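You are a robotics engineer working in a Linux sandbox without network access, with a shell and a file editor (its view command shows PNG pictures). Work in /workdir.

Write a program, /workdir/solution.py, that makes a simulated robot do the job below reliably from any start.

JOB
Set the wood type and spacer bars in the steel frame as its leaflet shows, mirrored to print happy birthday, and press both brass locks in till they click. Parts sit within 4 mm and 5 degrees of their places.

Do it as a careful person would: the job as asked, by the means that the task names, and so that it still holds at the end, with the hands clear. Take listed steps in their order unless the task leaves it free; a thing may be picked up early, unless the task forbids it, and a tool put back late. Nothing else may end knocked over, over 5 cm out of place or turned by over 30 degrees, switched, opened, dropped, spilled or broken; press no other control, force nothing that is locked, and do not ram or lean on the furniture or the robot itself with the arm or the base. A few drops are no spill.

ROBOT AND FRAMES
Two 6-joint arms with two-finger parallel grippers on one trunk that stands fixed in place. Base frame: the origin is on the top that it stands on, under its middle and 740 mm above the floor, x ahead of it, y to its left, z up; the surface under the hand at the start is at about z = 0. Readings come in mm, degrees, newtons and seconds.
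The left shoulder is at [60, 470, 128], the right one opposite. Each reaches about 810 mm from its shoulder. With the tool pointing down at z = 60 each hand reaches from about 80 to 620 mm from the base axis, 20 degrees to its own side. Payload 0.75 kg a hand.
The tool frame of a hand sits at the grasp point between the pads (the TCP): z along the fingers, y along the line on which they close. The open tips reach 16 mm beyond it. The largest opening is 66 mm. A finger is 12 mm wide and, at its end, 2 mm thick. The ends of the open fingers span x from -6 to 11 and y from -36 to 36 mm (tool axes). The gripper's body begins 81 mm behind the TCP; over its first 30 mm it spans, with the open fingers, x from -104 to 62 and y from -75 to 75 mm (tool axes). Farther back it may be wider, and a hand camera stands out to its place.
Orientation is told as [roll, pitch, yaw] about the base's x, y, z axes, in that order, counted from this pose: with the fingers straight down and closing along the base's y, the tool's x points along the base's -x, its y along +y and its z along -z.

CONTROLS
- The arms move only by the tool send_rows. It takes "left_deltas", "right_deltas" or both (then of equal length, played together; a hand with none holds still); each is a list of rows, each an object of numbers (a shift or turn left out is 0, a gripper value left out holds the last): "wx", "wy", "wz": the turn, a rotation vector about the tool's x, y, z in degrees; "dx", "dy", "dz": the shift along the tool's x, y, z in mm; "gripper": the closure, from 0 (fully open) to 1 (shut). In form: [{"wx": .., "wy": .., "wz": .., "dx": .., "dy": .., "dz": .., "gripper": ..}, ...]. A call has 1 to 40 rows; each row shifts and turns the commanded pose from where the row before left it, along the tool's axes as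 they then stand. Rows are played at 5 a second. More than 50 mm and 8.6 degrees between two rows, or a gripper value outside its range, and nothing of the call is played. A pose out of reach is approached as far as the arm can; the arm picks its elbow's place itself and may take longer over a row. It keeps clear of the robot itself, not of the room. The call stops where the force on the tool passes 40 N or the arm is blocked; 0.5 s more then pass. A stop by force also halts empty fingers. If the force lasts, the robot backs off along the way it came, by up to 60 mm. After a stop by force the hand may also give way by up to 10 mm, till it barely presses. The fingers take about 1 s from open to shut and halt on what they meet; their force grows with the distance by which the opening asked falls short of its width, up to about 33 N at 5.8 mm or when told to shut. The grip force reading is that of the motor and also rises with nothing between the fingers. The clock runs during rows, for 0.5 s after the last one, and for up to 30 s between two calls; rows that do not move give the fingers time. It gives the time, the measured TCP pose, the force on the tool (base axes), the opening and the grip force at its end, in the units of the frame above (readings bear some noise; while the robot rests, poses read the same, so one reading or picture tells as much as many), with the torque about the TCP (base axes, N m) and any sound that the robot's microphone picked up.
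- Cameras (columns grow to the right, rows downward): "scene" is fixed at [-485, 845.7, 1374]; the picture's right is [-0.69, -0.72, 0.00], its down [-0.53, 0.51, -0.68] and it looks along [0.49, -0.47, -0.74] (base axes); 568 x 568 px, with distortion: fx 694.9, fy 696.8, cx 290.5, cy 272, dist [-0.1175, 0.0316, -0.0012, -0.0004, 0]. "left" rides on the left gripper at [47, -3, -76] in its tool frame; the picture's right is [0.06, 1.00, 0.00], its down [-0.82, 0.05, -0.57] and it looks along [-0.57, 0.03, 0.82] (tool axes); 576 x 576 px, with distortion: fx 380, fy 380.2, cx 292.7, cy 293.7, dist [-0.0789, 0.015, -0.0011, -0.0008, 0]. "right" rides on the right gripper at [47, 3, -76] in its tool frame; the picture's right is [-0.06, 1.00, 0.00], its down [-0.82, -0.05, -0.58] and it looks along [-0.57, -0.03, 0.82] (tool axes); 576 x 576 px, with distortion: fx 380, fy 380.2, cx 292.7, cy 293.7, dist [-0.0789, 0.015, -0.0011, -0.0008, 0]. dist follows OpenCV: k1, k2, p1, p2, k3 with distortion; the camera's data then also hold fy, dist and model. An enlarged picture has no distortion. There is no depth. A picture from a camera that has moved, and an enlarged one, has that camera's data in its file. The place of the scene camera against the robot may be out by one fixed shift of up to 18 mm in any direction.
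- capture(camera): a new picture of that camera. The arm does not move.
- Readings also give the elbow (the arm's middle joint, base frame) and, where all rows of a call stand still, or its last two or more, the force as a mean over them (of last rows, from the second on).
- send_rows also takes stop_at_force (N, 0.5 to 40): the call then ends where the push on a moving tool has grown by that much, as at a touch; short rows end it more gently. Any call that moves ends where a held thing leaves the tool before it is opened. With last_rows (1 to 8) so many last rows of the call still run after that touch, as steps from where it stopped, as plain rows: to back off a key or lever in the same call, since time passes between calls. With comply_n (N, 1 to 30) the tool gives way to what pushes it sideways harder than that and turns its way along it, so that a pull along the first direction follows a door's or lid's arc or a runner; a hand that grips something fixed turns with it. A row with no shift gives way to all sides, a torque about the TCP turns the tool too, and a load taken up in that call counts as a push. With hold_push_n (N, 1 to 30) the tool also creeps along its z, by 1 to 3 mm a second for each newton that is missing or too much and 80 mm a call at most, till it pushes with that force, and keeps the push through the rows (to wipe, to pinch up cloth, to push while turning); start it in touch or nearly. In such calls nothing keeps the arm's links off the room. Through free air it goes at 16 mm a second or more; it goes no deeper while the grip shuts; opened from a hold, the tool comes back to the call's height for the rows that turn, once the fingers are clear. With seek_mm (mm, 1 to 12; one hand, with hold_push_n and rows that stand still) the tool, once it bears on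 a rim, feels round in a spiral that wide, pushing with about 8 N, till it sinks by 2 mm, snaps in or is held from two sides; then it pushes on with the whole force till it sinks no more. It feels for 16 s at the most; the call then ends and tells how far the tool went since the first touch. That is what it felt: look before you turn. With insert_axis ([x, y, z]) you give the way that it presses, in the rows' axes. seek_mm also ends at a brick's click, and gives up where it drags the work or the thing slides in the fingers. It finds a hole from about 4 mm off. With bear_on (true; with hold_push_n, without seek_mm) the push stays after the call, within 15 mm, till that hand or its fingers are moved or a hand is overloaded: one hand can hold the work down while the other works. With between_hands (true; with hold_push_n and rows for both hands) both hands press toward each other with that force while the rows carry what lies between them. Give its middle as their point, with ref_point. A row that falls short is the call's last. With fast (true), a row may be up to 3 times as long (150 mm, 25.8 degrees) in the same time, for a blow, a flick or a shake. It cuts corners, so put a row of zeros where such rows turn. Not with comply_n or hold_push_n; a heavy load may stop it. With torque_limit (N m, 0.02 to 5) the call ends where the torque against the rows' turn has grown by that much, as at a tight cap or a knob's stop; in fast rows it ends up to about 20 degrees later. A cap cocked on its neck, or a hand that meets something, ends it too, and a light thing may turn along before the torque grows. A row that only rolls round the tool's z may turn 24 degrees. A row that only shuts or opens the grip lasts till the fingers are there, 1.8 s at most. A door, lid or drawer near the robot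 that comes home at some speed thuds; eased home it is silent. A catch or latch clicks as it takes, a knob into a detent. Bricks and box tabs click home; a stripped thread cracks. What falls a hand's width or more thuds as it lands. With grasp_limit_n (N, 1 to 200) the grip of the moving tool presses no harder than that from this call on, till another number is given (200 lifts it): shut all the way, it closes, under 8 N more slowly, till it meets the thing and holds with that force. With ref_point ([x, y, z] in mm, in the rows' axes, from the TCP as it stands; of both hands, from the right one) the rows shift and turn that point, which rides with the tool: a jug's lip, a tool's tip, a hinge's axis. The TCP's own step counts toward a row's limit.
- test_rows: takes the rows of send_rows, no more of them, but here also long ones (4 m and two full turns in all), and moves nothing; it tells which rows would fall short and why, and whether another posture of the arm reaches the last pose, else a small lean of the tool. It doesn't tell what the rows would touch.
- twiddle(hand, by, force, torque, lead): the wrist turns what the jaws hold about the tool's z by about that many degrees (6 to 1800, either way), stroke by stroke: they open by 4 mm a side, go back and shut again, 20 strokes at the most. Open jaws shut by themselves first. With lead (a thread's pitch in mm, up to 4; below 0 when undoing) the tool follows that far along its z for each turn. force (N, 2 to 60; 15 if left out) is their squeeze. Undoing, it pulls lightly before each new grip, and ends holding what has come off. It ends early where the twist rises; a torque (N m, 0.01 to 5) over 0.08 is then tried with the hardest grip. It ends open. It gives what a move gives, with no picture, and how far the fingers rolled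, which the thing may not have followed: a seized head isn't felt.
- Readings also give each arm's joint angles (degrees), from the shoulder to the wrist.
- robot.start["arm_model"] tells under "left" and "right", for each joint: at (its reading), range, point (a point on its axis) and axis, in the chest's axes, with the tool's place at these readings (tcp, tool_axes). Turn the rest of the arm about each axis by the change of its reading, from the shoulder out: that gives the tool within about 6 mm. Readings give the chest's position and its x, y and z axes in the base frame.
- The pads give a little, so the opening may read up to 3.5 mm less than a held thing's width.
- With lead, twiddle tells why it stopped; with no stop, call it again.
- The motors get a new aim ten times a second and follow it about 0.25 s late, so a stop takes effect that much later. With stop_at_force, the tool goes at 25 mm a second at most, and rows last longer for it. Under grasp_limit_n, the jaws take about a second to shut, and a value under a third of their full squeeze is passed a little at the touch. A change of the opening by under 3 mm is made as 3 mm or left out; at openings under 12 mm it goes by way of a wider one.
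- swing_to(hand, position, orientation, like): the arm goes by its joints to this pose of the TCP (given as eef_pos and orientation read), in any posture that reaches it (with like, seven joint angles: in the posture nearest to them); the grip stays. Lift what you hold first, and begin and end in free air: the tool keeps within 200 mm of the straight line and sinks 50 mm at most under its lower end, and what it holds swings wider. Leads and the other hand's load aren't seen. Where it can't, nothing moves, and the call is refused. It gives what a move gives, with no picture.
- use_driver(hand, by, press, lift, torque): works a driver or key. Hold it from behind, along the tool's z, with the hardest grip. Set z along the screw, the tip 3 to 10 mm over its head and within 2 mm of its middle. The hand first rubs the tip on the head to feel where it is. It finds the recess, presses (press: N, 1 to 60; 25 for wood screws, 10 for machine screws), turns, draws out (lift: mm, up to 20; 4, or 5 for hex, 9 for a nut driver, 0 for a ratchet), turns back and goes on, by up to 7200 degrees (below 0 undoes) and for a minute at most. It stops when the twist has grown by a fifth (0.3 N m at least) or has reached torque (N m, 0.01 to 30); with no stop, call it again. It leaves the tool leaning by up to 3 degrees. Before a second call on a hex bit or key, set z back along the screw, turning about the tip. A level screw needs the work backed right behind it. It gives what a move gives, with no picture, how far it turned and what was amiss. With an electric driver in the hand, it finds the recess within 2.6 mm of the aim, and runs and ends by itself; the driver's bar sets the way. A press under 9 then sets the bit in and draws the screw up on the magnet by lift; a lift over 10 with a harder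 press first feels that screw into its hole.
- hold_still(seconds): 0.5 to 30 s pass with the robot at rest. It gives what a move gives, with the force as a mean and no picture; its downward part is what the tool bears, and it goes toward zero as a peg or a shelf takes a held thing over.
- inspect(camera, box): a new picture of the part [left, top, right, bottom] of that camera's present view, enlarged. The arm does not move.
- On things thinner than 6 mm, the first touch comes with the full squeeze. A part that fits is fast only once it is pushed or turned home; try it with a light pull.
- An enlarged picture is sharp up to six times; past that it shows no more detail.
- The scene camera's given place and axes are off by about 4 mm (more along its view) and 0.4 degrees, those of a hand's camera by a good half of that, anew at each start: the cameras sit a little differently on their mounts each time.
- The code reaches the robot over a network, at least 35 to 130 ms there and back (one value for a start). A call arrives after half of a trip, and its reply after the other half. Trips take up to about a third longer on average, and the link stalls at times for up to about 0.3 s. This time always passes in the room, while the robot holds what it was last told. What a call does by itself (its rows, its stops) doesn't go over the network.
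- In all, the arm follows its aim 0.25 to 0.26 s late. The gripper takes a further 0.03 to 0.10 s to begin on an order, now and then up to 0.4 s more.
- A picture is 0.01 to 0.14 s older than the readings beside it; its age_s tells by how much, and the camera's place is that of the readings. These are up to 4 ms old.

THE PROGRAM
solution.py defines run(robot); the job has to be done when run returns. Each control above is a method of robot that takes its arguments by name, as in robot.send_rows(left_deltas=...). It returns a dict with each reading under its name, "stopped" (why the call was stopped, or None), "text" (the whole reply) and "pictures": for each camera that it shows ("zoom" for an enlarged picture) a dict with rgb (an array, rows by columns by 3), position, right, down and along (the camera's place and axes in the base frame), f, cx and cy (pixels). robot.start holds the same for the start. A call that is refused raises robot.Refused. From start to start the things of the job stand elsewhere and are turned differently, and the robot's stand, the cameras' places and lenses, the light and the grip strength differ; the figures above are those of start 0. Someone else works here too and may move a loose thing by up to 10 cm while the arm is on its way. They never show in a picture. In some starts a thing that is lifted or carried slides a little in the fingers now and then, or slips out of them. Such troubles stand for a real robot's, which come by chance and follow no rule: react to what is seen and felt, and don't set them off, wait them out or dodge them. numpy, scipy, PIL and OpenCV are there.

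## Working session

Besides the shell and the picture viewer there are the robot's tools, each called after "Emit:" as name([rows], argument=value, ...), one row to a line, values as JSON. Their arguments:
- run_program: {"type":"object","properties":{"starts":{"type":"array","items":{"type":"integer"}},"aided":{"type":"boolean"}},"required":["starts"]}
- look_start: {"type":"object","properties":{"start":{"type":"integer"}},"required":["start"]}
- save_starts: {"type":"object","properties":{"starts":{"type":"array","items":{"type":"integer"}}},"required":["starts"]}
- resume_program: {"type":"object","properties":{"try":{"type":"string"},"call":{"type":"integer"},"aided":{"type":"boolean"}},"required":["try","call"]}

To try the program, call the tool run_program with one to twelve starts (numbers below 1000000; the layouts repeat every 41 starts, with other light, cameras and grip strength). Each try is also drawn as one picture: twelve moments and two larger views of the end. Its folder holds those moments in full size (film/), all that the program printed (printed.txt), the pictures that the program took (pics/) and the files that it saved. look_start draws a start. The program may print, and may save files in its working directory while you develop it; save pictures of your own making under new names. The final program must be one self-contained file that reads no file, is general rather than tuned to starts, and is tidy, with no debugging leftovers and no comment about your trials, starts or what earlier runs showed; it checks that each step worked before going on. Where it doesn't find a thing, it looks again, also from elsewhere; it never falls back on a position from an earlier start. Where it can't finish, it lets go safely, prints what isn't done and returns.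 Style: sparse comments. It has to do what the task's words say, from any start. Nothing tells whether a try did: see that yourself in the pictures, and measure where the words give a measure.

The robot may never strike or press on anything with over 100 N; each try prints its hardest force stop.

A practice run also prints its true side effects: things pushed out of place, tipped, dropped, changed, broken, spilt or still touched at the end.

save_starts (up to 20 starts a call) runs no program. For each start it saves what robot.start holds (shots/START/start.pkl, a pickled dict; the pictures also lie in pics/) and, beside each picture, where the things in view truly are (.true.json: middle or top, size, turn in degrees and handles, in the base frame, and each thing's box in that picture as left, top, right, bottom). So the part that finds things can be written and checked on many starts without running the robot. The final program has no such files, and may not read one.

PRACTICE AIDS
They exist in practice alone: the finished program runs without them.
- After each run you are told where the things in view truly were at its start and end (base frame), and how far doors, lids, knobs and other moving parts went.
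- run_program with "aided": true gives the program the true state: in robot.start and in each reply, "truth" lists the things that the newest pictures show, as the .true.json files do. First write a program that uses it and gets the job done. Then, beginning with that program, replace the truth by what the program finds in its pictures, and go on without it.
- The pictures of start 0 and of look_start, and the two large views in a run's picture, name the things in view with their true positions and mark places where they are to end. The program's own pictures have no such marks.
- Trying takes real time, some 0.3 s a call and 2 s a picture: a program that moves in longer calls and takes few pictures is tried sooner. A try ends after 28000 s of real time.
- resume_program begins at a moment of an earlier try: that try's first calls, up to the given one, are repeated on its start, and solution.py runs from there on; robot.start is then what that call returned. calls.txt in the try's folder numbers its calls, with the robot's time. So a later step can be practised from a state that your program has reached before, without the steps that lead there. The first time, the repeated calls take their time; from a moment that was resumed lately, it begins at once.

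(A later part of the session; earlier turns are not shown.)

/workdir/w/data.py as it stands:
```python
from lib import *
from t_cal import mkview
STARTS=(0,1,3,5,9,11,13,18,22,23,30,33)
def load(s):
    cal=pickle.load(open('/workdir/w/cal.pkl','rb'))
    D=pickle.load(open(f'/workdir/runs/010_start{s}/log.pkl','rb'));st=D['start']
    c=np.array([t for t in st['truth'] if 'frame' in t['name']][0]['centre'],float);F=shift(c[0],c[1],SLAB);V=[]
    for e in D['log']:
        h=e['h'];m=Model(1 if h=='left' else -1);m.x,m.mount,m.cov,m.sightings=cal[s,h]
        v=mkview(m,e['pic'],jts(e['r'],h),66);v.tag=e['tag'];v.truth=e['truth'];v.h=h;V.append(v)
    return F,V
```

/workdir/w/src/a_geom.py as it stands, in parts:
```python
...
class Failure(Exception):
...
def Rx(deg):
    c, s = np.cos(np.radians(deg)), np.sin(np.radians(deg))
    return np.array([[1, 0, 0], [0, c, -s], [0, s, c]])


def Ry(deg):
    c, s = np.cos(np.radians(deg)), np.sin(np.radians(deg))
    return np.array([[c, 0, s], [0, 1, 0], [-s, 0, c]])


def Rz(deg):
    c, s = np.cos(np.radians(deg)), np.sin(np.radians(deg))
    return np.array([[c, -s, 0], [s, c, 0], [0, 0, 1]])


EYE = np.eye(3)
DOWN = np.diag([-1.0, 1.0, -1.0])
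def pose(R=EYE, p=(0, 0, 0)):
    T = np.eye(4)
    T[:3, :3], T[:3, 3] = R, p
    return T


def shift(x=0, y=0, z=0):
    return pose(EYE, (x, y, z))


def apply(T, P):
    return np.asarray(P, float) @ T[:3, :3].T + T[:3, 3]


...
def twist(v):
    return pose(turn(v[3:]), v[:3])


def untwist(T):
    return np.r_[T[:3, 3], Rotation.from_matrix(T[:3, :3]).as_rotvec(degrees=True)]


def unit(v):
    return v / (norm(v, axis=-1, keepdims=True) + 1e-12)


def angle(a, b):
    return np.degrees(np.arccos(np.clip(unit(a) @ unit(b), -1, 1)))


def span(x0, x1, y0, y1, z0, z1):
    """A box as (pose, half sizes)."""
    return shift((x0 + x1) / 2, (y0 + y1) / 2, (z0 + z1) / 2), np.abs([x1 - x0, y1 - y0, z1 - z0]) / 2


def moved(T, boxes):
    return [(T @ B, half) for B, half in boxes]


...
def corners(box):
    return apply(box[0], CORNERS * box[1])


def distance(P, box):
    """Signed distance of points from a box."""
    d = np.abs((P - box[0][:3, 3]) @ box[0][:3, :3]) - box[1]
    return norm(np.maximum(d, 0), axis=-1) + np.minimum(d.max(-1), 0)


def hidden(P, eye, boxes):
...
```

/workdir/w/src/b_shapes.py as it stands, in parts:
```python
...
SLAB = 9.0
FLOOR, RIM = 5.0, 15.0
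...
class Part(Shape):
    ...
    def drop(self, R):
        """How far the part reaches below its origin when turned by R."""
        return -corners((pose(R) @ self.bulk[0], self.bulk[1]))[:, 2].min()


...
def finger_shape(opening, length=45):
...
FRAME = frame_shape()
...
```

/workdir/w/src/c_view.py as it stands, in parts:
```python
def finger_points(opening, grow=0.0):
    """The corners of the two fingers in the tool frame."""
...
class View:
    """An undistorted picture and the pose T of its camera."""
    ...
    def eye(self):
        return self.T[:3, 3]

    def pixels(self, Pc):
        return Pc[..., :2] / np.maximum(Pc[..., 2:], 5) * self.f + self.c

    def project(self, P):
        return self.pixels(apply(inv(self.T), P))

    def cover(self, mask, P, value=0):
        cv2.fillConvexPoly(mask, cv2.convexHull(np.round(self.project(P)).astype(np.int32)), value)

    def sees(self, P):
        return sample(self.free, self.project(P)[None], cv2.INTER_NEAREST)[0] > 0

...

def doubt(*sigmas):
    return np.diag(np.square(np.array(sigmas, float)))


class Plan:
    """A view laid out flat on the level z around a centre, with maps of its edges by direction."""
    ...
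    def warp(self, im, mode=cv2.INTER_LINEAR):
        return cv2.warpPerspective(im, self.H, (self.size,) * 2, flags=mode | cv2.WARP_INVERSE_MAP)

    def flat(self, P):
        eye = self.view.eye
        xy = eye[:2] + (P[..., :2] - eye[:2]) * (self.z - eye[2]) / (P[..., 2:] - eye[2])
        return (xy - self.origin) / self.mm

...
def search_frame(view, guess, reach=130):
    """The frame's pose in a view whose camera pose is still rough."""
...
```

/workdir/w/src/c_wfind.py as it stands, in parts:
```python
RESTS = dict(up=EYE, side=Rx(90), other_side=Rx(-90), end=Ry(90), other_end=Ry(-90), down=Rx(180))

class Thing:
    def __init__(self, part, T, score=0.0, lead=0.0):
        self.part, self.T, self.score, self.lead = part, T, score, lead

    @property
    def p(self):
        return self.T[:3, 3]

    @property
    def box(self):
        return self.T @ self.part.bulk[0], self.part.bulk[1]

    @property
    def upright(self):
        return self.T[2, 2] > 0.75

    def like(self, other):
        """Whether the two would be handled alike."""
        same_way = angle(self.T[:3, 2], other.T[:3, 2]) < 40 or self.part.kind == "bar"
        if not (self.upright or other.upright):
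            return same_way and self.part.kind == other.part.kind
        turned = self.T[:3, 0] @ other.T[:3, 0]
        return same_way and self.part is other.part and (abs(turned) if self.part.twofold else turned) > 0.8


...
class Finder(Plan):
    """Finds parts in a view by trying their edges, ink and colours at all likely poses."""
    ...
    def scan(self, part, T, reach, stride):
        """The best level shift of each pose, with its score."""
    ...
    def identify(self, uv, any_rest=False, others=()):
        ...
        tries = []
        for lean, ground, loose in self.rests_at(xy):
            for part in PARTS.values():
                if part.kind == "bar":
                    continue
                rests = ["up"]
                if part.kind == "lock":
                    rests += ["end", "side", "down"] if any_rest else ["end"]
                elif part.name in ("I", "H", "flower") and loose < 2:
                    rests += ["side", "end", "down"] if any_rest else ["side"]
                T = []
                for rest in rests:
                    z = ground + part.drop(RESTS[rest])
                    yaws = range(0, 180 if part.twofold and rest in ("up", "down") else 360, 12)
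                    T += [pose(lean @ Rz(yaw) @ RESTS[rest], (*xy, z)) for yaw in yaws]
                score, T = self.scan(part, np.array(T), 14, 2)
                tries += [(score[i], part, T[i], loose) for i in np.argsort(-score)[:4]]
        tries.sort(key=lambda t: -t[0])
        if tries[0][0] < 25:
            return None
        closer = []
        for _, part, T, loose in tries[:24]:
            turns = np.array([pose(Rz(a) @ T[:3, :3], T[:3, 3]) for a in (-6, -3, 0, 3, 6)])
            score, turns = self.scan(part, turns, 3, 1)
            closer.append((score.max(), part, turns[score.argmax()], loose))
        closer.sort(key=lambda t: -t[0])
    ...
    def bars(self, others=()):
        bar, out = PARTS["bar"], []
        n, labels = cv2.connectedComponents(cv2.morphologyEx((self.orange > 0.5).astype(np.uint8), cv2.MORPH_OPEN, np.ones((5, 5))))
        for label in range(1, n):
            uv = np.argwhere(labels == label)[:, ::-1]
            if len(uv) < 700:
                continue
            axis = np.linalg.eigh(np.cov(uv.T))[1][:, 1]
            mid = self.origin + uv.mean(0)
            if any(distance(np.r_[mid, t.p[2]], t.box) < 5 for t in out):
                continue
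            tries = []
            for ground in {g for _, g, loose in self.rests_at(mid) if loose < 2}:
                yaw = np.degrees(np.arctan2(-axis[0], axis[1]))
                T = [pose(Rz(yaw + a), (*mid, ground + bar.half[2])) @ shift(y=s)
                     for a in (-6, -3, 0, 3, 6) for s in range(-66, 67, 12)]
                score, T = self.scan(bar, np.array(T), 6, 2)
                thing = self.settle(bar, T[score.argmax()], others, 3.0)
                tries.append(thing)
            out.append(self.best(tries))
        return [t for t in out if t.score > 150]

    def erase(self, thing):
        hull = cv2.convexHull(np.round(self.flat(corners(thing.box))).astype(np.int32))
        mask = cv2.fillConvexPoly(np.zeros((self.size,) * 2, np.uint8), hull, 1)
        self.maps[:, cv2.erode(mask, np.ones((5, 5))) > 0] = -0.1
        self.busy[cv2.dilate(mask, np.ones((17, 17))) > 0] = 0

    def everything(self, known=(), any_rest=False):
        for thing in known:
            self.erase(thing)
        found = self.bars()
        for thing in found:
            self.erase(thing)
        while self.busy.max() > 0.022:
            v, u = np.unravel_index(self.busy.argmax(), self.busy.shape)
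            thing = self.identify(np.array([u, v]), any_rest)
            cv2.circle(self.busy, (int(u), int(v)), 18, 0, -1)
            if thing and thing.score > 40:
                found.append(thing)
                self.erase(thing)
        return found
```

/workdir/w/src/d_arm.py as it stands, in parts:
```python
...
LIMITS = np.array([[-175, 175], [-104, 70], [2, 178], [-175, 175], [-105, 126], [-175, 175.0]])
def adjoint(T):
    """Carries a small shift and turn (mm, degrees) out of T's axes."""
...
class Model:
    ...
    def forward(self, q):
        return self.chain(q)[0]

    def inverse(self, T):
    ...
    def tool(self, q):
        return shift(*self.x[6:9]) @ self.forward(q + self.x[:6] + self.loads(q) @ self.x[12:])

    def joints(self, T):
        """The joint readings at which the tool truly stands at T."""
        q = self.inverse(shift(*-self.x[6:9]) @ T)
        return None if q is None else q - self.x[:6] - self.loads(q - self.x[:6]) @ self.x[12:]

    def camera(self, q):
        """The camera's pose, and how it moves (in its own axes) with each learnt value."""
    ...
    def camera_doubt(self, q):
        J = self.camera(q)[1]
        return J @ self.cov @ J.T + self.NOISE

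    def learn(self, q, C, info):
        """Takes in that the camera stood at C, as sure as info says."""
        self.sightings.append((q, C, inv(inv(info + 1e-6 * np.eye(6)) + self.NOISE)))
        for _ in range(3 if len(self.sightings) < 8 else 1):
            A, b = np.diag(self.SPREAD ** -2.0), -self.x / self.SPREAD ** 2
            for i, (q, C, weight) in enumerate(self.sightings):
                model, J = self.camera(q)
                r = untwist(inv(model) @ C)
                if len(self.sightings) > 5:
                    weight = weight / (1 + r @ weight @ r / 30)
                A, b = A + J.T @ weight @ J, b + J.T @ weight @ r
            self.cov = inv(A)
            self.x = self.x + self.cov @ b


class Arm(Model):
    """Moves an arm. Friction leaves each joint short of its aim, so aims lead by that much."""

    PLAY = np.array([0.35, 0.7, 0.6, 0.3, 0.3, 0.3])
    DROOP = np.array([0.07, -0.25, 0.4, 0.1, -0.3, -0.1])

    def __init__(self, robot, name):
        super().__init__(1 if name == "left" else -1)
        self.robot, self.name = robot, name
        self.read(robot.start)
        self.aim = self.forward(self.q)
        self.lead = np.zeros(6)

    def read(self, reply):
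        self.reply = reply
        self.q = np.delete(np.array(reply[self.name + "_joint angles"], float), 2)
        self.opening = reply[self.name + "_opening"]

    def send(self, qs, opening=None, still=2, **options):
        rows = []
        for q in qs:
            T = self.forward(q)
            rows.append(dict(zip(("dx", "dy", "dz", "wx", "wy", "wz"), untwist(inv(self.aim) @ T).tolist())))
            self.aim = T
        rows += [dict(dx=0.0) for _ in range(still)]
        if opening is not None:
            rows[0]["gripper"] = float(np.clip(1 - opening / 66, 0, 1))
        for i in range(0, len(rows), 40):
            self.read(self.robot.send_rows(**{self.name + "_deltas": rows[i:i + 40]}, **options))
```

```bash
cd /workdir/w
python3 - <<'E'
s=open('src/d_arm.py').read()
s=s[:s.index('class Arm(Model):')]+'''def grid(*axes):
    return np.array(list(itertools.product(*axes)), float)


BODY = np.vstack([
    grid(np.linspace(-40, 62, 7), np.linspace(-75, 75, 9), (-81,)), grid((-40, 10, 62), (-75, 0, 75), (-115,)),
    grid((-60, -80, -104), np.linspace(-45, 45, 5), (-88,)), grid((-104,), (-45, 0, 45), (-135,)),
    grid((40, 66), (-20, 0, 20), (-68,)), grid((-45, 45), (-45, 45), (-160, -200, -235))])
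FINGER = np.array([(x, y, 16 - d) for d in (0, 4, 9, 15, 22, 30, 40, 52, 66, 82) for y in (0.04 * d, 1.5 + 0.32 * d)
                   for x in np.linspace(-1.5 - 0.17 * d, 8.6 + 0.24 * d, 3)])


def fingers(opening):
    one = FINGER + (0, opening / 2, 0)
    return np.vstack([one, one * (1, -1, 1)])


class Arm(Model):
    """Moves an arm. Friction leaves each joint short of its aim, so aims lead by that much."""

    PLAY = np.array([0.32, 0.7, 0.42, 0.13, 0.08, 0.28])

    def __init__(self, robot, name):
        super().__init__(1 if name == "left" else -1)
        self.robot, self.name = robot, name
        self.read(robot.start)
        self.goal, self.aim = self.q, self.forward(self.q)
        self.held = None

    @property
    def T(self):
        return self.tool(self.q)

    def read(self, reply):
        R = Rotation.from_euler("xyz", reply[self.name + "_orientation"], degrees=True).as_matrix()
        self.q = self.inverse(pose(R @ DOWN, reply[self.name + "_eef_pos"]))
        if self.q is None:
            self.q = np.delete(np.array(reply[self.name + "_joint angles"], float), 2)
        self.opening = reply[self.name + "_opening"]
        self.reply = reply

    def reaches(self, T, ease=0):
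        """The joints for a pose if it lies well within the arm's range."""
        q = self.joints(T)
        if q is None or (q < LIMITS[:, 0] + 7).any() or (q > LIMITS[:, 1] - 5).any():
            return None
        return q if q[2] > 28 + ease and q[4] > 12 + ease and abs(q[3]) < 110 else None

    def rows(self, qs):
        aim, rows = self.aim, []
        for q in qs:
            T = self.forward(q)
            rows.append(dict(zip(("dx", "dy", "dz", "wx", "wy", "wz"), untwist(inv(aim) @ T).tolist())))
            aim = T
        return rows

    def follow(self, qs, opening=None, touching=False, **options):
        """Plays joint waypoints. Returns False if the robot stopped on the way."""
        aims, lead, last = [], np.zeros(6), self.goal
        for q in qs:
            lead = np.clip(lead + (q - last) / 0.03, -1, 1)
            aims.append(q + self.PLAY * lead)
            last = q
        aims += [aims[-1], aims[-1], last]
        rows = self.rows(aims)
        if opening is not None:
            rows[0]["gripper"] = float(np.clip(1 - opening / 66, 0, 1))
        for i in range(0, len(rows), 40):
            self.read(self.robot.send_rows(**{self.name + "_deltas": rows[i:i + 40]}, **options))
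            if self.reply["stopped"]:
                self.goal, self.aim = self.q, self.forward(self.q)
                return False
        self.goal, self.aim = last, self.forward(last)
        if not touching:
            trust = 0.5 if np.abs(last - self.q).max() < 0.5 and len(qs) < 8 else 1.0
            self.goal, self.aim = self.q, self.forward(last + trust * (self.q - last))
        return True

    def grip(self, opening, wait=2):
        rows = [dict(gripper=float(np.clip(1 - opening / 66, 0, 1)))] + [dict(dx=0.0)] * wait
        self.read(self.robot.send_rows(**{self.name + "_deltas": rows}))

    def swings(self, qs):
        """Waypoints along a path that is straight in the joints, eased at both ends."""
        qs = np.array([self.goal, *qs])
        fine = np.vstack([qs[:1]] + [np.linspace(a, b, 9)[1:] for a, b in zip(qs, qs[1:])])
        poses = [self.forward(q) for q in fine]
        steps = np.array([untwist(inv(a) @ b) for a, b in zip(poses, poses[1:])])
        time = np.r_[0, np.cumsum(np.maximum(norm(steps[:, :3], axis=1) / 36, norm(steps[:, 3:], axis=1) / 6.8) + 1e-6)]
        n = int(time[-1]) + 4
        speed = np.minimum(np.minimum(np.arange(n) + 0.7, n - np.arange(n) - 0.6) / 2.2, 1)
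        ticks = np.cumsum(speed) / speed.sum() * time[-1]
        return list(np.column_stack([np.interp(ticks, time, joint) for joint in fine.T]))

    def line(self, poses, pace):
        """Waypoints along straight lines through true poses, pace mm apart."""
        qs, last = [], self.tool(self.goal)
        for T in poses:
            d = untwist(inv(last) @ T)
            n = int(max(norm(d[:3]), 3 * norm(d[3:])) / pace) + 1
            qs += [self.joints(last @ twist(d * (i + 1) / n)) for i in range(n)]
            last = T
        if any(q is None or (q < LIMITS[:, 0]).any() or (q > LIMITS[:, 1]).any() for q in qs):
            raise Failure("a straight move is out of reach")
        return qs

    def glide(self, poses, pace=8, **options):
        return self.follow(self.line(poses, pace), **options)

    def settle(self, T, within=0.8, tries=3):
        """Goes to a pose in free air and corrects what friction has left."""
        for _ in range(tries):
            self.glide([T])
            off = untwist(inv(T) @ self.T)
            if norm(off[:3]) < within and norm(off[3:]) < 0.7 * within:
                break

    def view(self):
        view = View(self.robot.capture(camera=self.name)["pictures"][self.name], self.camera(self.q)[0])
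        view.tool = view.T @ inv(self.mount)
        view.open = view.free.copy()
        for P in finger_points(self.opening, 1.0):
            view.cover(view.free, apply(view.tool, P))
        return view
'''
open('src/d_arm.py','w').write(s)

s=open('src/c_view.py').read()
s=s.replace('''        cv2.fillConvexPoly(mask, cv2.convexHull(np.round(self.project(P)).astype(np.int32)), value)
''','''        Pc = apply(inv(self.T), P)
        front, back = Pc[Pc[:, 2] >= 6], Pc[Pc[:, 2] < 6]
        cuts = [a + (b - a) * (a[2] - 6) / (a[2] - b[2]) for a in front for b in back]
        if len(front):
            cv2.fillConvexPoly(mask, cv2.convexHull(np.round(self.pixels(np.array([*front, *cuts]))).astype(np.int32)), value)
''').replace("def cover(self, mask, P, value=0):","def cover(self, mask, P, value=0):\n        \"\"\"Paints over the hull of some points.\"\"\"")
s=s.replace('''def doubt(*sigmas):''','''def doubt(*sigmas):''')
s+='''

def track_frame(view, T, cov, others=(), spread=2.0):
    """The frame's pose in a view, near T."""
    starts = [(0, 0, 0)] + [np.array(d) * spread for d in ((1, 1, 0), (1, -1, 0), (-1, 1, 0), (-1, -1, 0), (0, 0, 1), (0, 0, -1))]
    k = view.f / norm(view.eye - T[:3, 3])
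    sigmas = max(3, spread * k), 3, 2, 1.5, 1
    fits = [view.fit(FRAME, T @ shift(*d), cov, sigmas, others, T) for d in starts]
    return max(fits, key=lambda f: f.match.sum())
'''
open('src/c_view.py','w').write(s)

s=open('src/c_wfind.py').read()
s=s.replace("def __init__(self, part, T, score=0.0, lead=0.0):\n        self.part, self.T, self.score, self.lead = part, T, score, lead",
"def __init__(self, part, T, score=0.0):\n        self.part, self.T, self.score = part, T, score\n        self.lead, self.quality, self.whole, self.close, self.tries = 0.0, 0.0, 1.0, False, 0")
s=s.replace('''                elif part.name in ("I", "H", "flower") and loose < 2:
                    rests += ["side", "end", "down"] if any_rest else ["side"]
''','''                elif part.name in ("I", "H", "flower") and loose < 2:
                    rests += ["side", "end", "down"] if any_rest else ["side"]
                elif any_rest and loose < 2:
                    rests += ["side", "other_side"]
''')
s=s.replace('''                T = []
                for rest in rests:
                    z = ground + part.drop(RESTS[rest])
                    yaws = range(0, 180 if part.twofold and rest in ("up", "down") else 360, 12)
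                    T += [pose(lean @ Rz(yaw) @ RESTS[rest], (*xy, z)) for yaw in yaws]
                score, T = self.scan(part, np.array(T), 14, 2)
''','''                T = np.vstack([shift(*xy, ground + part.drop(RESTS[rest])) @ pose(lean)
                               @ YAWS[:15 if part.twofold and rest in ("up", "down") else 30] @ pose(RESTS[rest])
                               for rest in rests])
                score, T = self.scan(part, T, 14, 2)
''')
s=s.replace('''

class Thing:''','''YAWS = np.array([pose(Rz(a)) for a in range(0, 360, 12)])


class Thing:''',1)
s=s.replace("return [t for t in out if t.score > 150]","return [t for t in out if t.score > 200 and t.quality > 0.5]")
s=s.replace('''    def erase(self, thing):''','''    def confirm(self, thing, others=()):
        """A known thing, fitted anew."""
        T = np.array([pose(Rz(a) @ thing.T[:3, :3], thing.p) for a in (-3, 0, 3)])
        score, T = self.scan(thing.part, T, 6, 1)
        return self.settle(thing.part, T[score.argmax()], others, 1.5)

    def erase(self, thing):''')
s=s.replace('''    def everything(self, known=(), any_rest=False):
        for thing in known:
            self.erase(thing)
        found''','''    def everything(self, any_rest=False):
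        found''')
open('src/c_wfind.py','w').write(s)
E
cat > src/e_bench.py <<'E'


def octagon(x, y, apothem, top):
    return [(pose(Rz(a), (x, y, top / 2)), np.array([apothem, 0.415 * apothem, top / 2])) for a in (0, 45, 90, 135)]


ROBOT = octagon(0, 0, 55, 25) + octagon(0, 0, 30, 600)
for y in (-470, 470):
    ROBOT += octagon(60, y, 98, 14) + octagon(60, y, 68, 190)
TABLE = span(-400, 1200, -900, 900, -100, 0)


class Obstacles:
    def __init__(self, boxes):
        T = np.array([b[0] for b in boxes])
        self.R, self.p, self.half = T[:, :3, :3], T[:, :3, 3], np.array([b[1] for b in boxes])

    def gaps(self, P, among=slice(None)):
        d = np.abs((P - self.p[among, None]) @ self.R[among]) - self.half[among, None]
        return norm(np.maximum(d, 0), axis=2) + np.minimum(d.max(2), 0)

    def clearance(self, P):
        mid = P.mean(0)
        near = self.gaps(mid[None])[:, 0] < norm(P - mid, axis=1).max() + 30
        return self.gaps(P, near).min() if near.any() else 30.0

    def room(self, T, opening, spare=5):
        """How clear a hand is of everything; its body keeps some more distance than its fingers."""
        return min(self.clearance(apply(T, fingers(opening))), self.clearance(apply(T, BODY)) - spare)


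class Bench:
    """What is known of the work place, and the ways to look at it and to move about in it."""

    def __init__(self, robot):
        self.robot = robot
        self.arms = [Arm(robot, "left"), Arm(robot, "right")]
        self.frame, self.slab = None, None
        self.things, self.placed = [], []
        self.active = None

    def leaflet(self):
        x0, x1, y0, y1 = self.slab if self.slab else (0, 480, -50, 50)
        return moved(pose(Ry(15), (x1 - 2, (y0 + y1) / 2, 0)), [span(0, 120, -217, 217, 0, 340)])

    def set_parts(self):
        return [Thing(t.part, self.frame @ t.T).box for t in self.placed]

    def obstacles(self, without=None):
        boxes = [TABLE, *ROBOT, *self.leaflet(), *[t.box for t in self.things if t is not without]]
        if self.slab:
            boxes += [span(*self.slab, 0, SLAB), *moved(self.frame, FRAME.solids), *self.set_parts()]
        else:
            boxes += [span(0, 700, -600, 600, 0, 35)]
        return Obstacles(boxes)

    def rests_at(self, xy):
        """How a part may rest at a place: its lean, the ground's height, and how unsure that lean is."""
        x0, x1, y0, y1 = self.slab
        out = np.array([x0 - xy[0], xy[0] - x1, y0 - xy[1], xy[1] - y1])
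        rests = [(EYE, SLAB, 1.0)] * int(out.max() < 14) + [(EYE, 0.0, 1.0)] * int(out.max() > 0)
        if out.max() < 28:
            rests += [((Ry(-22), Ry(22), Rx(22), Rx(-22))[k], 5.5, 5.0) for k in np.flatnonzero(out > -12)]
        return rests

    def use(self, arm):
        """Clears the middle of the other arm."""
        for other in self.arms:
            if other is not arm and self.active is not arm:
                self.active = other
                self.park(other)
        self.active = arm

    def park(self, arm):
        self.travel(arm, pose(DOWN, (250, arm.side * 340, 230)))

    def route(self, arm, T, opening):
        """Joint waypoints from here to T that keep the hand and its load clear."""
        goal = arm.reaches(T)
        if goal is None:
            return None
        obstacles, here = self.obstacles(), arm.tool(arm.goal)
        load = apply(inv(arm.held.T), arm.held.part.rim[0]) if arm.held else np.zeros((1, 3))

        def room(q):
            T = arm.tool(q)
            return min(obstacles.room(T, max(opening, arm.opening)), obstacles.clearance(apply(T, load)))

        def lifted(T, z):
            return arm.reaches(pose(T[:3, :3], (*T[:2, 3], max(z, T[2, 3]))))

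        hubs = [arm.reaches(pose(Rz(arm.side * a) @ DOWN, (290, arm.side * 220, 190))) for a in (0, -90, 90)]
        ways = [[]] + [[lifted(here, z), lifted(T, z)] for z in (100, 140, 200)]
        ways += [[lifted(here, z), hub, lifted(T, z)] for hub in hubs for z in (120, 190)]
        first, last, best = room(arm.goal), room(goal), (-np.inf, None)
        for way in ways:
            qs = [arm.goal] + [q for q in way if q is not None] + [goal]
            path = np.vstack([np.linspace(a, b, int(np.abs(b - a) @ (0.5, 0.5, 0.4, 0.2, 0.2, 0.1)) + 2) for a, b in zip(qs, qs[1:])])
            gone = np.minimum(first - 1 + 0.8 * np.abs(path - path[0]).sum(1), last - 1 + 0.8 * np.abs(path - goal).sum(1))
            worst = min(room(q) - min(18, need) for q, need in zip(path, gone))
            if worst >= 0:
                return qs[1:]
            best = max(best, (worst, qs[1:]), key=lambda b: b[0])
        return best[1] if best[0] > -10 else None

    def travel(self, arm, T, opening=None):
        qs = self.route(arm, T, opening or 0)
        if qs is None:
            raise Failure("no clear way for the arm")
        if not arm.follow(arm.swings(qs), opening) or norm(arm.T[:3, 3] - T[:3, 3]) > 15:
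            raise Failure("the arm was stopped on its way")

    def outlooks(self, arm, point, far, toward=EYE[2]):
        """Hand poses from which the camera sees a point from about the given side, best first."""
        ray = arm.mount[:3, :3] @ unit(np.array([0, -0.28, 1]))
        found = []
        for yaw, tilt in itertools.product(range(0, 360, 15), range(-30, 31, 10)):
            R = Rz(yaw) @ Ry(tilt) @ DOWN
            T = pose(R, point - R @ (far * ray + arm.mount[:3, 3]))
            q = arm.reaches(T, 4)
            if q is not None and abs(q[3]) < 80:
                found.append((angle(-R @ ray, toward) + 0.03 * np.abs(q - arm.q).sum(), T))
        obstacles = self.obstacles()
        return ((cost, T) for cost, T in sorted(found, key=lambda f: f[0]) if obstacles.room(T, 66) > 15)

    def look(self, arm, point, far, toward=EYE[2]):
        self.use(arm)
        for _, T in itertools.islice(self.outlooks(arm, point, far, toward), 6):
            try:
                self.travel(arm, T, 66)
                return arm.view()
            except Failure:
                continue
        return None

    def nearest_arm(self, p):
        return self.arms[int(p[1] < 0)]

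    def calibrate(self, arm):
        """Learns from several pictures of the frame where the hand and its camera truly are."""
        self.use(arm)
        s = arm.side
        guesses = [(300, 0), (320, 110 * s), (320, -90 * s), (220, 0), (400, 0)]
        for guess in ([] if self.frame is None else [self.frame[:2, 3]]) + guesses:
            view = self.look(arm, np.array([guess[0], guess[1] + 30 * s, 20]), 310)
            fit = view and search_frame(view, guess)
            if fit and fit.quality > 0.5 and len(fit.match) > 130:
                break
        else:
            raise Failure("the steel frame is not to be seen")
        if self.frame is None:
            self.frame = level(fit.T, SLAB)
        tips = []
        for step in ((0, 60, 130, -90, 0), (0, 40, 120, 0, 0), (0, 30, 120, 90, 25), (0, -20, 95, 90, 25), None):
            if fit.quality > 0.5:
                A = adjoint(inv(fit.T) @ view.T)
                tips.append(find_fingers(view, arm))
                arm.learn(arm.q, self.frame @ inv(fit.T) @ view.T, A.T @ fit.info @ A / 10)
            if step is None:
                break
            x, y, z, yaw, tilt = step
            T = self.frame @ pose(Rz(s * yaw) @ Ry(tilt) @ DOWN, (x, s * y, z))
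            self.travel(arm, next(M @ T for M in (shift(y=s * d) for d in range(0, 200, 20)) if arm.reaches(M @ T, 5) is not None))
            view = arm.view()
            A = adjoint(inv(self.frame) @ view.T)
            fit = track_frame(view, self.frame, A @ arm.camera_doubt(arm.q) @ A.T, spread=3.0)
        if len(tips) < 4:
            raise Failure("the frame's pictures disagree")
        arm.mount = shift(*-np.median(tips, 0)) @ arm.mount
        arm.solve(3)

    def measure_slab(self, views):
        """The slab's sides are where grey turns to the table's colour."""
        centre, reach, mm = self.frame[:2, 3], 560, 2.0
        sums, counts = 0, 0
        for view in views:
            plan = Plan(view, centre, SLAB, reach, mm)
            red = plan.warp(view.log[..., 0] - view.log[..., 1])
            xy = np.dstack(np.meshgrid(*[np.arange(plan.size) * mm] * 2)) + plan.origin
            good = cv2.erode(plan.free, np.ones((7, 7))) * (norm(xy - view.eye[:2], axis=2) < 260)
            slopes = np.array([cv2.Sobel(red, -1, 1, 0, ksize=5), cv2.Sobel(red, -1, 0, 1, ksize=5)])
            sums, counts = sums + np.tanh(slopes / 4) * good, counts + good
        slopes, offsets = sums / np.maximum(counts, 1), np.arange(plan.size) * mm - reach
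        sides = []
        for axis, (least, across) in enumerate(((95, 380), (200, 120))):
            band = np.abs(offsets) < across
            profile = slopes[0][band].sum(0) if axis == 0 else slopes[1][:, band].sum(1)
            sides += [centre[axis] + offsets[(s * profile * (s * offsets > least) * (s * offsets < 2.6 * least)).argmax()] for s in (-1, 1)]
        self.slab = tuple(sides)

    def notice(self, view, centre, reach, target=None):
        """Brings the list of loose things up to date from a picture."""
        for box in [*ROBOT, *self.leaflet(), *moved(self.frame, [span(-82, 82, -98, 98, 0, RIM)]), *self.set_parts()]:
            view.cover(view.free, corners(box))
        finder = Finder(view, centre, reach, self.rests_at)
        kept = []
        for thing in self.things:
            P = apply(thing.T, thing.part.rim[0])
            others = [t.box for t in self.things if t is not thing]
            inside = (np.abs(finder.flat(P) - finder.size / 2) < finder.size / 2 - 8).all(1)
            shown = (view.sees(P) & inside & ~hidden(P, view.eye, others)).mean()
            if thing is target or shown > 0.6 and not thing.sure:
                if shown < 0.8:
                    kept.append(thing)
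                continue
            if shown > 0.8 and finder.confirm(thing, others).score < 0.4 * min(thing.score, 150):
                continue
            kept.append(thing)
            if thing.sure:
                finder.erase(thing)
        weak = [t for t in self.things if t not in kept and not t.sure and t is not target]
        found = [t for t in finder.everything(target is not None) if -30 < t.p[0] < 640 and abs(t.p[1]) < 580]
        for thing in found:
            thing.close = norm(view.eye - thing.p) < 210 and thing.whole > 0.9
        self.things = []
        rivals = kept + found + [t for t in weak if t.score > 80 and any(t.overlaps(f) for f in found)]
        for thing in sorted(rivals, key=lambda t: -t.score * (2 if t.close and t in found else 1)):
            if not any(thing.overlaps(t) for t in self.things):
                self.things.append(thing)
        return [t for t in found if t in self.things]

    def survey_views(self, arm, turn=0):
        spots = ((470, 90), (470, 310), (310, 390), (140, 320), (100, 150), (290, 200))
        toward = unit(np.array([np.cos(2.1 * turn), np.sin(2.1 * turn), 3])) if turn else EYE[2]
        for x, y in spots:
            view = self.look(arm, np.array([x, arm.side * y, 20.0]), 300, toward)
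            if view:
                yield view

    def explore(self):
        views = []
        for arm in self.arms:
            self.calibrate(arm)
            views += self.survey_views(arm)
        self.measure_slab(views)
        for view in views:
            self.notice(view, view.eye, 250)
E
python3 - <<'E'
s=open('/workdir/w/src/d_arm.py').read()
s=s.replace('''        for _ in range(3 if len(self.sightings) < 8 else 1):
''','''        self.solve(3)

    def solve(self, rounds):
        for _ in range(rounds):
''').replace("if len(self.sightings) > 5:","if len(self.sightings) > 4:")
s+='''

def find_fingers(view, arm):
    """How far the fingers appear from where the camera's mount puts them."""
    free, view.free = view.free, view.open
    shape, cov = finger_shape(arm.opening), doubt(3, 3, 3, 0.02, 0.02, 0.02)
    fits = [view.fit(shape, view.tool @ shift(x, y), cov, (6, 4, 2.5, 1.5, 1), mean=view.tool) for x, y in grid((-2, 0, 2), (-2, 0, 2))]
    view.free = free
    return (inv(view.tool) @ max(fits, key=lambda f: f.quality).T)[:3, 3]
'''
open('/workdir/w/src/d_arm.py','w').write(s)
s=open('/workdir/w/src/a_geom.py').read()
s=s.replace('''def unit(v):''','''def heading(T):
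    return np.degrees(np.arctan2(T[1, 0] - T[0, 1], T[0, 0] + T[1, 1]))


def level(T, z):
    return pose(Rz(heading(T)), (*T[:2, 3], z))


def unit(v):''')
open('/workdir/w/src/a_geom.py','w').write(s)
s=open('/workdir/w/src/c_wfind.py').read()
s=s.replace('''    def like(self, other):''','''    @property
    def sure(self):
        return self.score > dict(block=125, lock=170, bar=500)[self.part.kind] and self.lead > 20 and self.whole > 0.9

    def overlaps(self, other):
        mine, its = (apply(t.T, 0.5 * t.part.rim[0] * (1, 1.8 if t.part.kind == "bar" else 1, 1)) for t in (self, other))
        return min(distance(mine, other.box).min(), distance(its, self.box).min()) < 0

    def like(self, other):''')
open('/workdir/w/src/c_wfind.py','w').write(s)
E
cat > t_eval2.py <<'E'
from data import *
from multiprocessing import Pool
def job(s):
    F,V=load(s);t0=time.time();B=Bench.__new__(Bench);B.frame=F;B.things=[];B.placed=[];W=[v for v in V if v.tag=='survey']
    B.measure_slab(W);t1=time.time()
    for v in W: B.notice(v,v.eye,250)
    truth={}
    for v in V:
        for t in v.truth:
            if 'block' in t['name']: truth[tuple(t['centre'])]=t
    print(s,np.array(B.slab)-F[[0,0,1,1],3],'%.1f'%(t1-t0))
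    return s,[(0,t.part.name,t.T,t.score,t.lead,t.whole,t.quality,0) for t in B.things],list(truth.values()),time.time()-t0
if __name__=='__main__':
    R=Pool(2).map(job,STARTS);pickle.dump(R,open('ev.pkl','wb'))
E
time python3 t_eval2.py; python3 t_rep.py
```

```text
3 [-134.  206. -400.  402.] 1.2
5 [-132.  206. -398.  400.] 1.1
9 [-132.  206. -400.  400.] 1.2
11 [-132.  208. -400.  400.] 1.2
22 [-132.  206. -400.  400.] 0.9
23 [-134.  206. -400.  400.] 1.1
0 15 55s  lying A:flower 177/28 BAD Y[378. 390.  21.] t0:I False dy180 56/10 
     bar:674q8 bar:540q8 bar:513q6 loc_:273q8 loc_:225q6 bar:224q5 I:92q7
1 15 58s  lying Y:I 114/1 BAD I[ 502. -135.   21.] t0:I True dy-1 103/41 
     bar:585q8 bar:534q7 bar:522q7 loc_:242q7 loc_:81q3
3 15 58s  lying B:PUP! 131/24 
     bar:708q8 bar:609q9 bar:571q8 loc_:219q8 loc_:143q6
5 15 53s  lying flower:flower 147/31 BAD I[490. -88.  21.] t0:I True dy0 109/6 
     bar:647q8 bar:592q8 bar:513q9 loc_:187q6 loc_:145q5
9 15 46s  lying H:flower 136/40 
     bar:693q8 bar:571q8 bar:489q8 loc_:245q7 loc_:241q6
11 15 39s  
     bar:644q8 bar:624q9 bar:590q8 loc_:239q8 loc_:147q6
13 15 60s  BAD T[186. 359.  17.] t23:T True dy2 100/24 
     bar:567q8 bar:542q8 loc_:244q7 loc_:219q6
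18 15 53s  
     bar:470q7 bar:317q7 loc_:184q5 loc_:172q7
22 15 44s  BAD Y[213. -76.  21.] t0:Y True dy1 50/10 
     bar:571q8 bar:567q8 bar:428q7 loc_:246q8 loc_:201q7
23 15 56s  lying P:I 95/1 
     bar:579q8 bar:502q7 bar:500q6 loc_:198q7 loc_:183q6 loc:82q7
30 15 60s  lying Y:H 120/10 lying B:I 124/10 BAD I[403. 352.  21.] t0:I True dy0 102/41 
     bar:655q8 bar:524q8 bar:477q7 bar:279q5 loc_:275q8 loc_:235q7 P:60q4 loc_:58q7
33 15 57s  lying P:H 112/16 lying R:H 147/21 
     bar:624q8 bar:577q8 bar:531q7 loc_:240q8 loc_:239q7 loc:82q7 I:80q7 flo_:64q6 loc:58q7
[ 0.26  0.17 -0.64 -0.01  0.55] [1.53 1.29 0.99 0.98 0.57] [5.22 4.19 5.   5.31 3.14]
real	5m44.482s
user	10m30.976s
sys	0m2.754s
```

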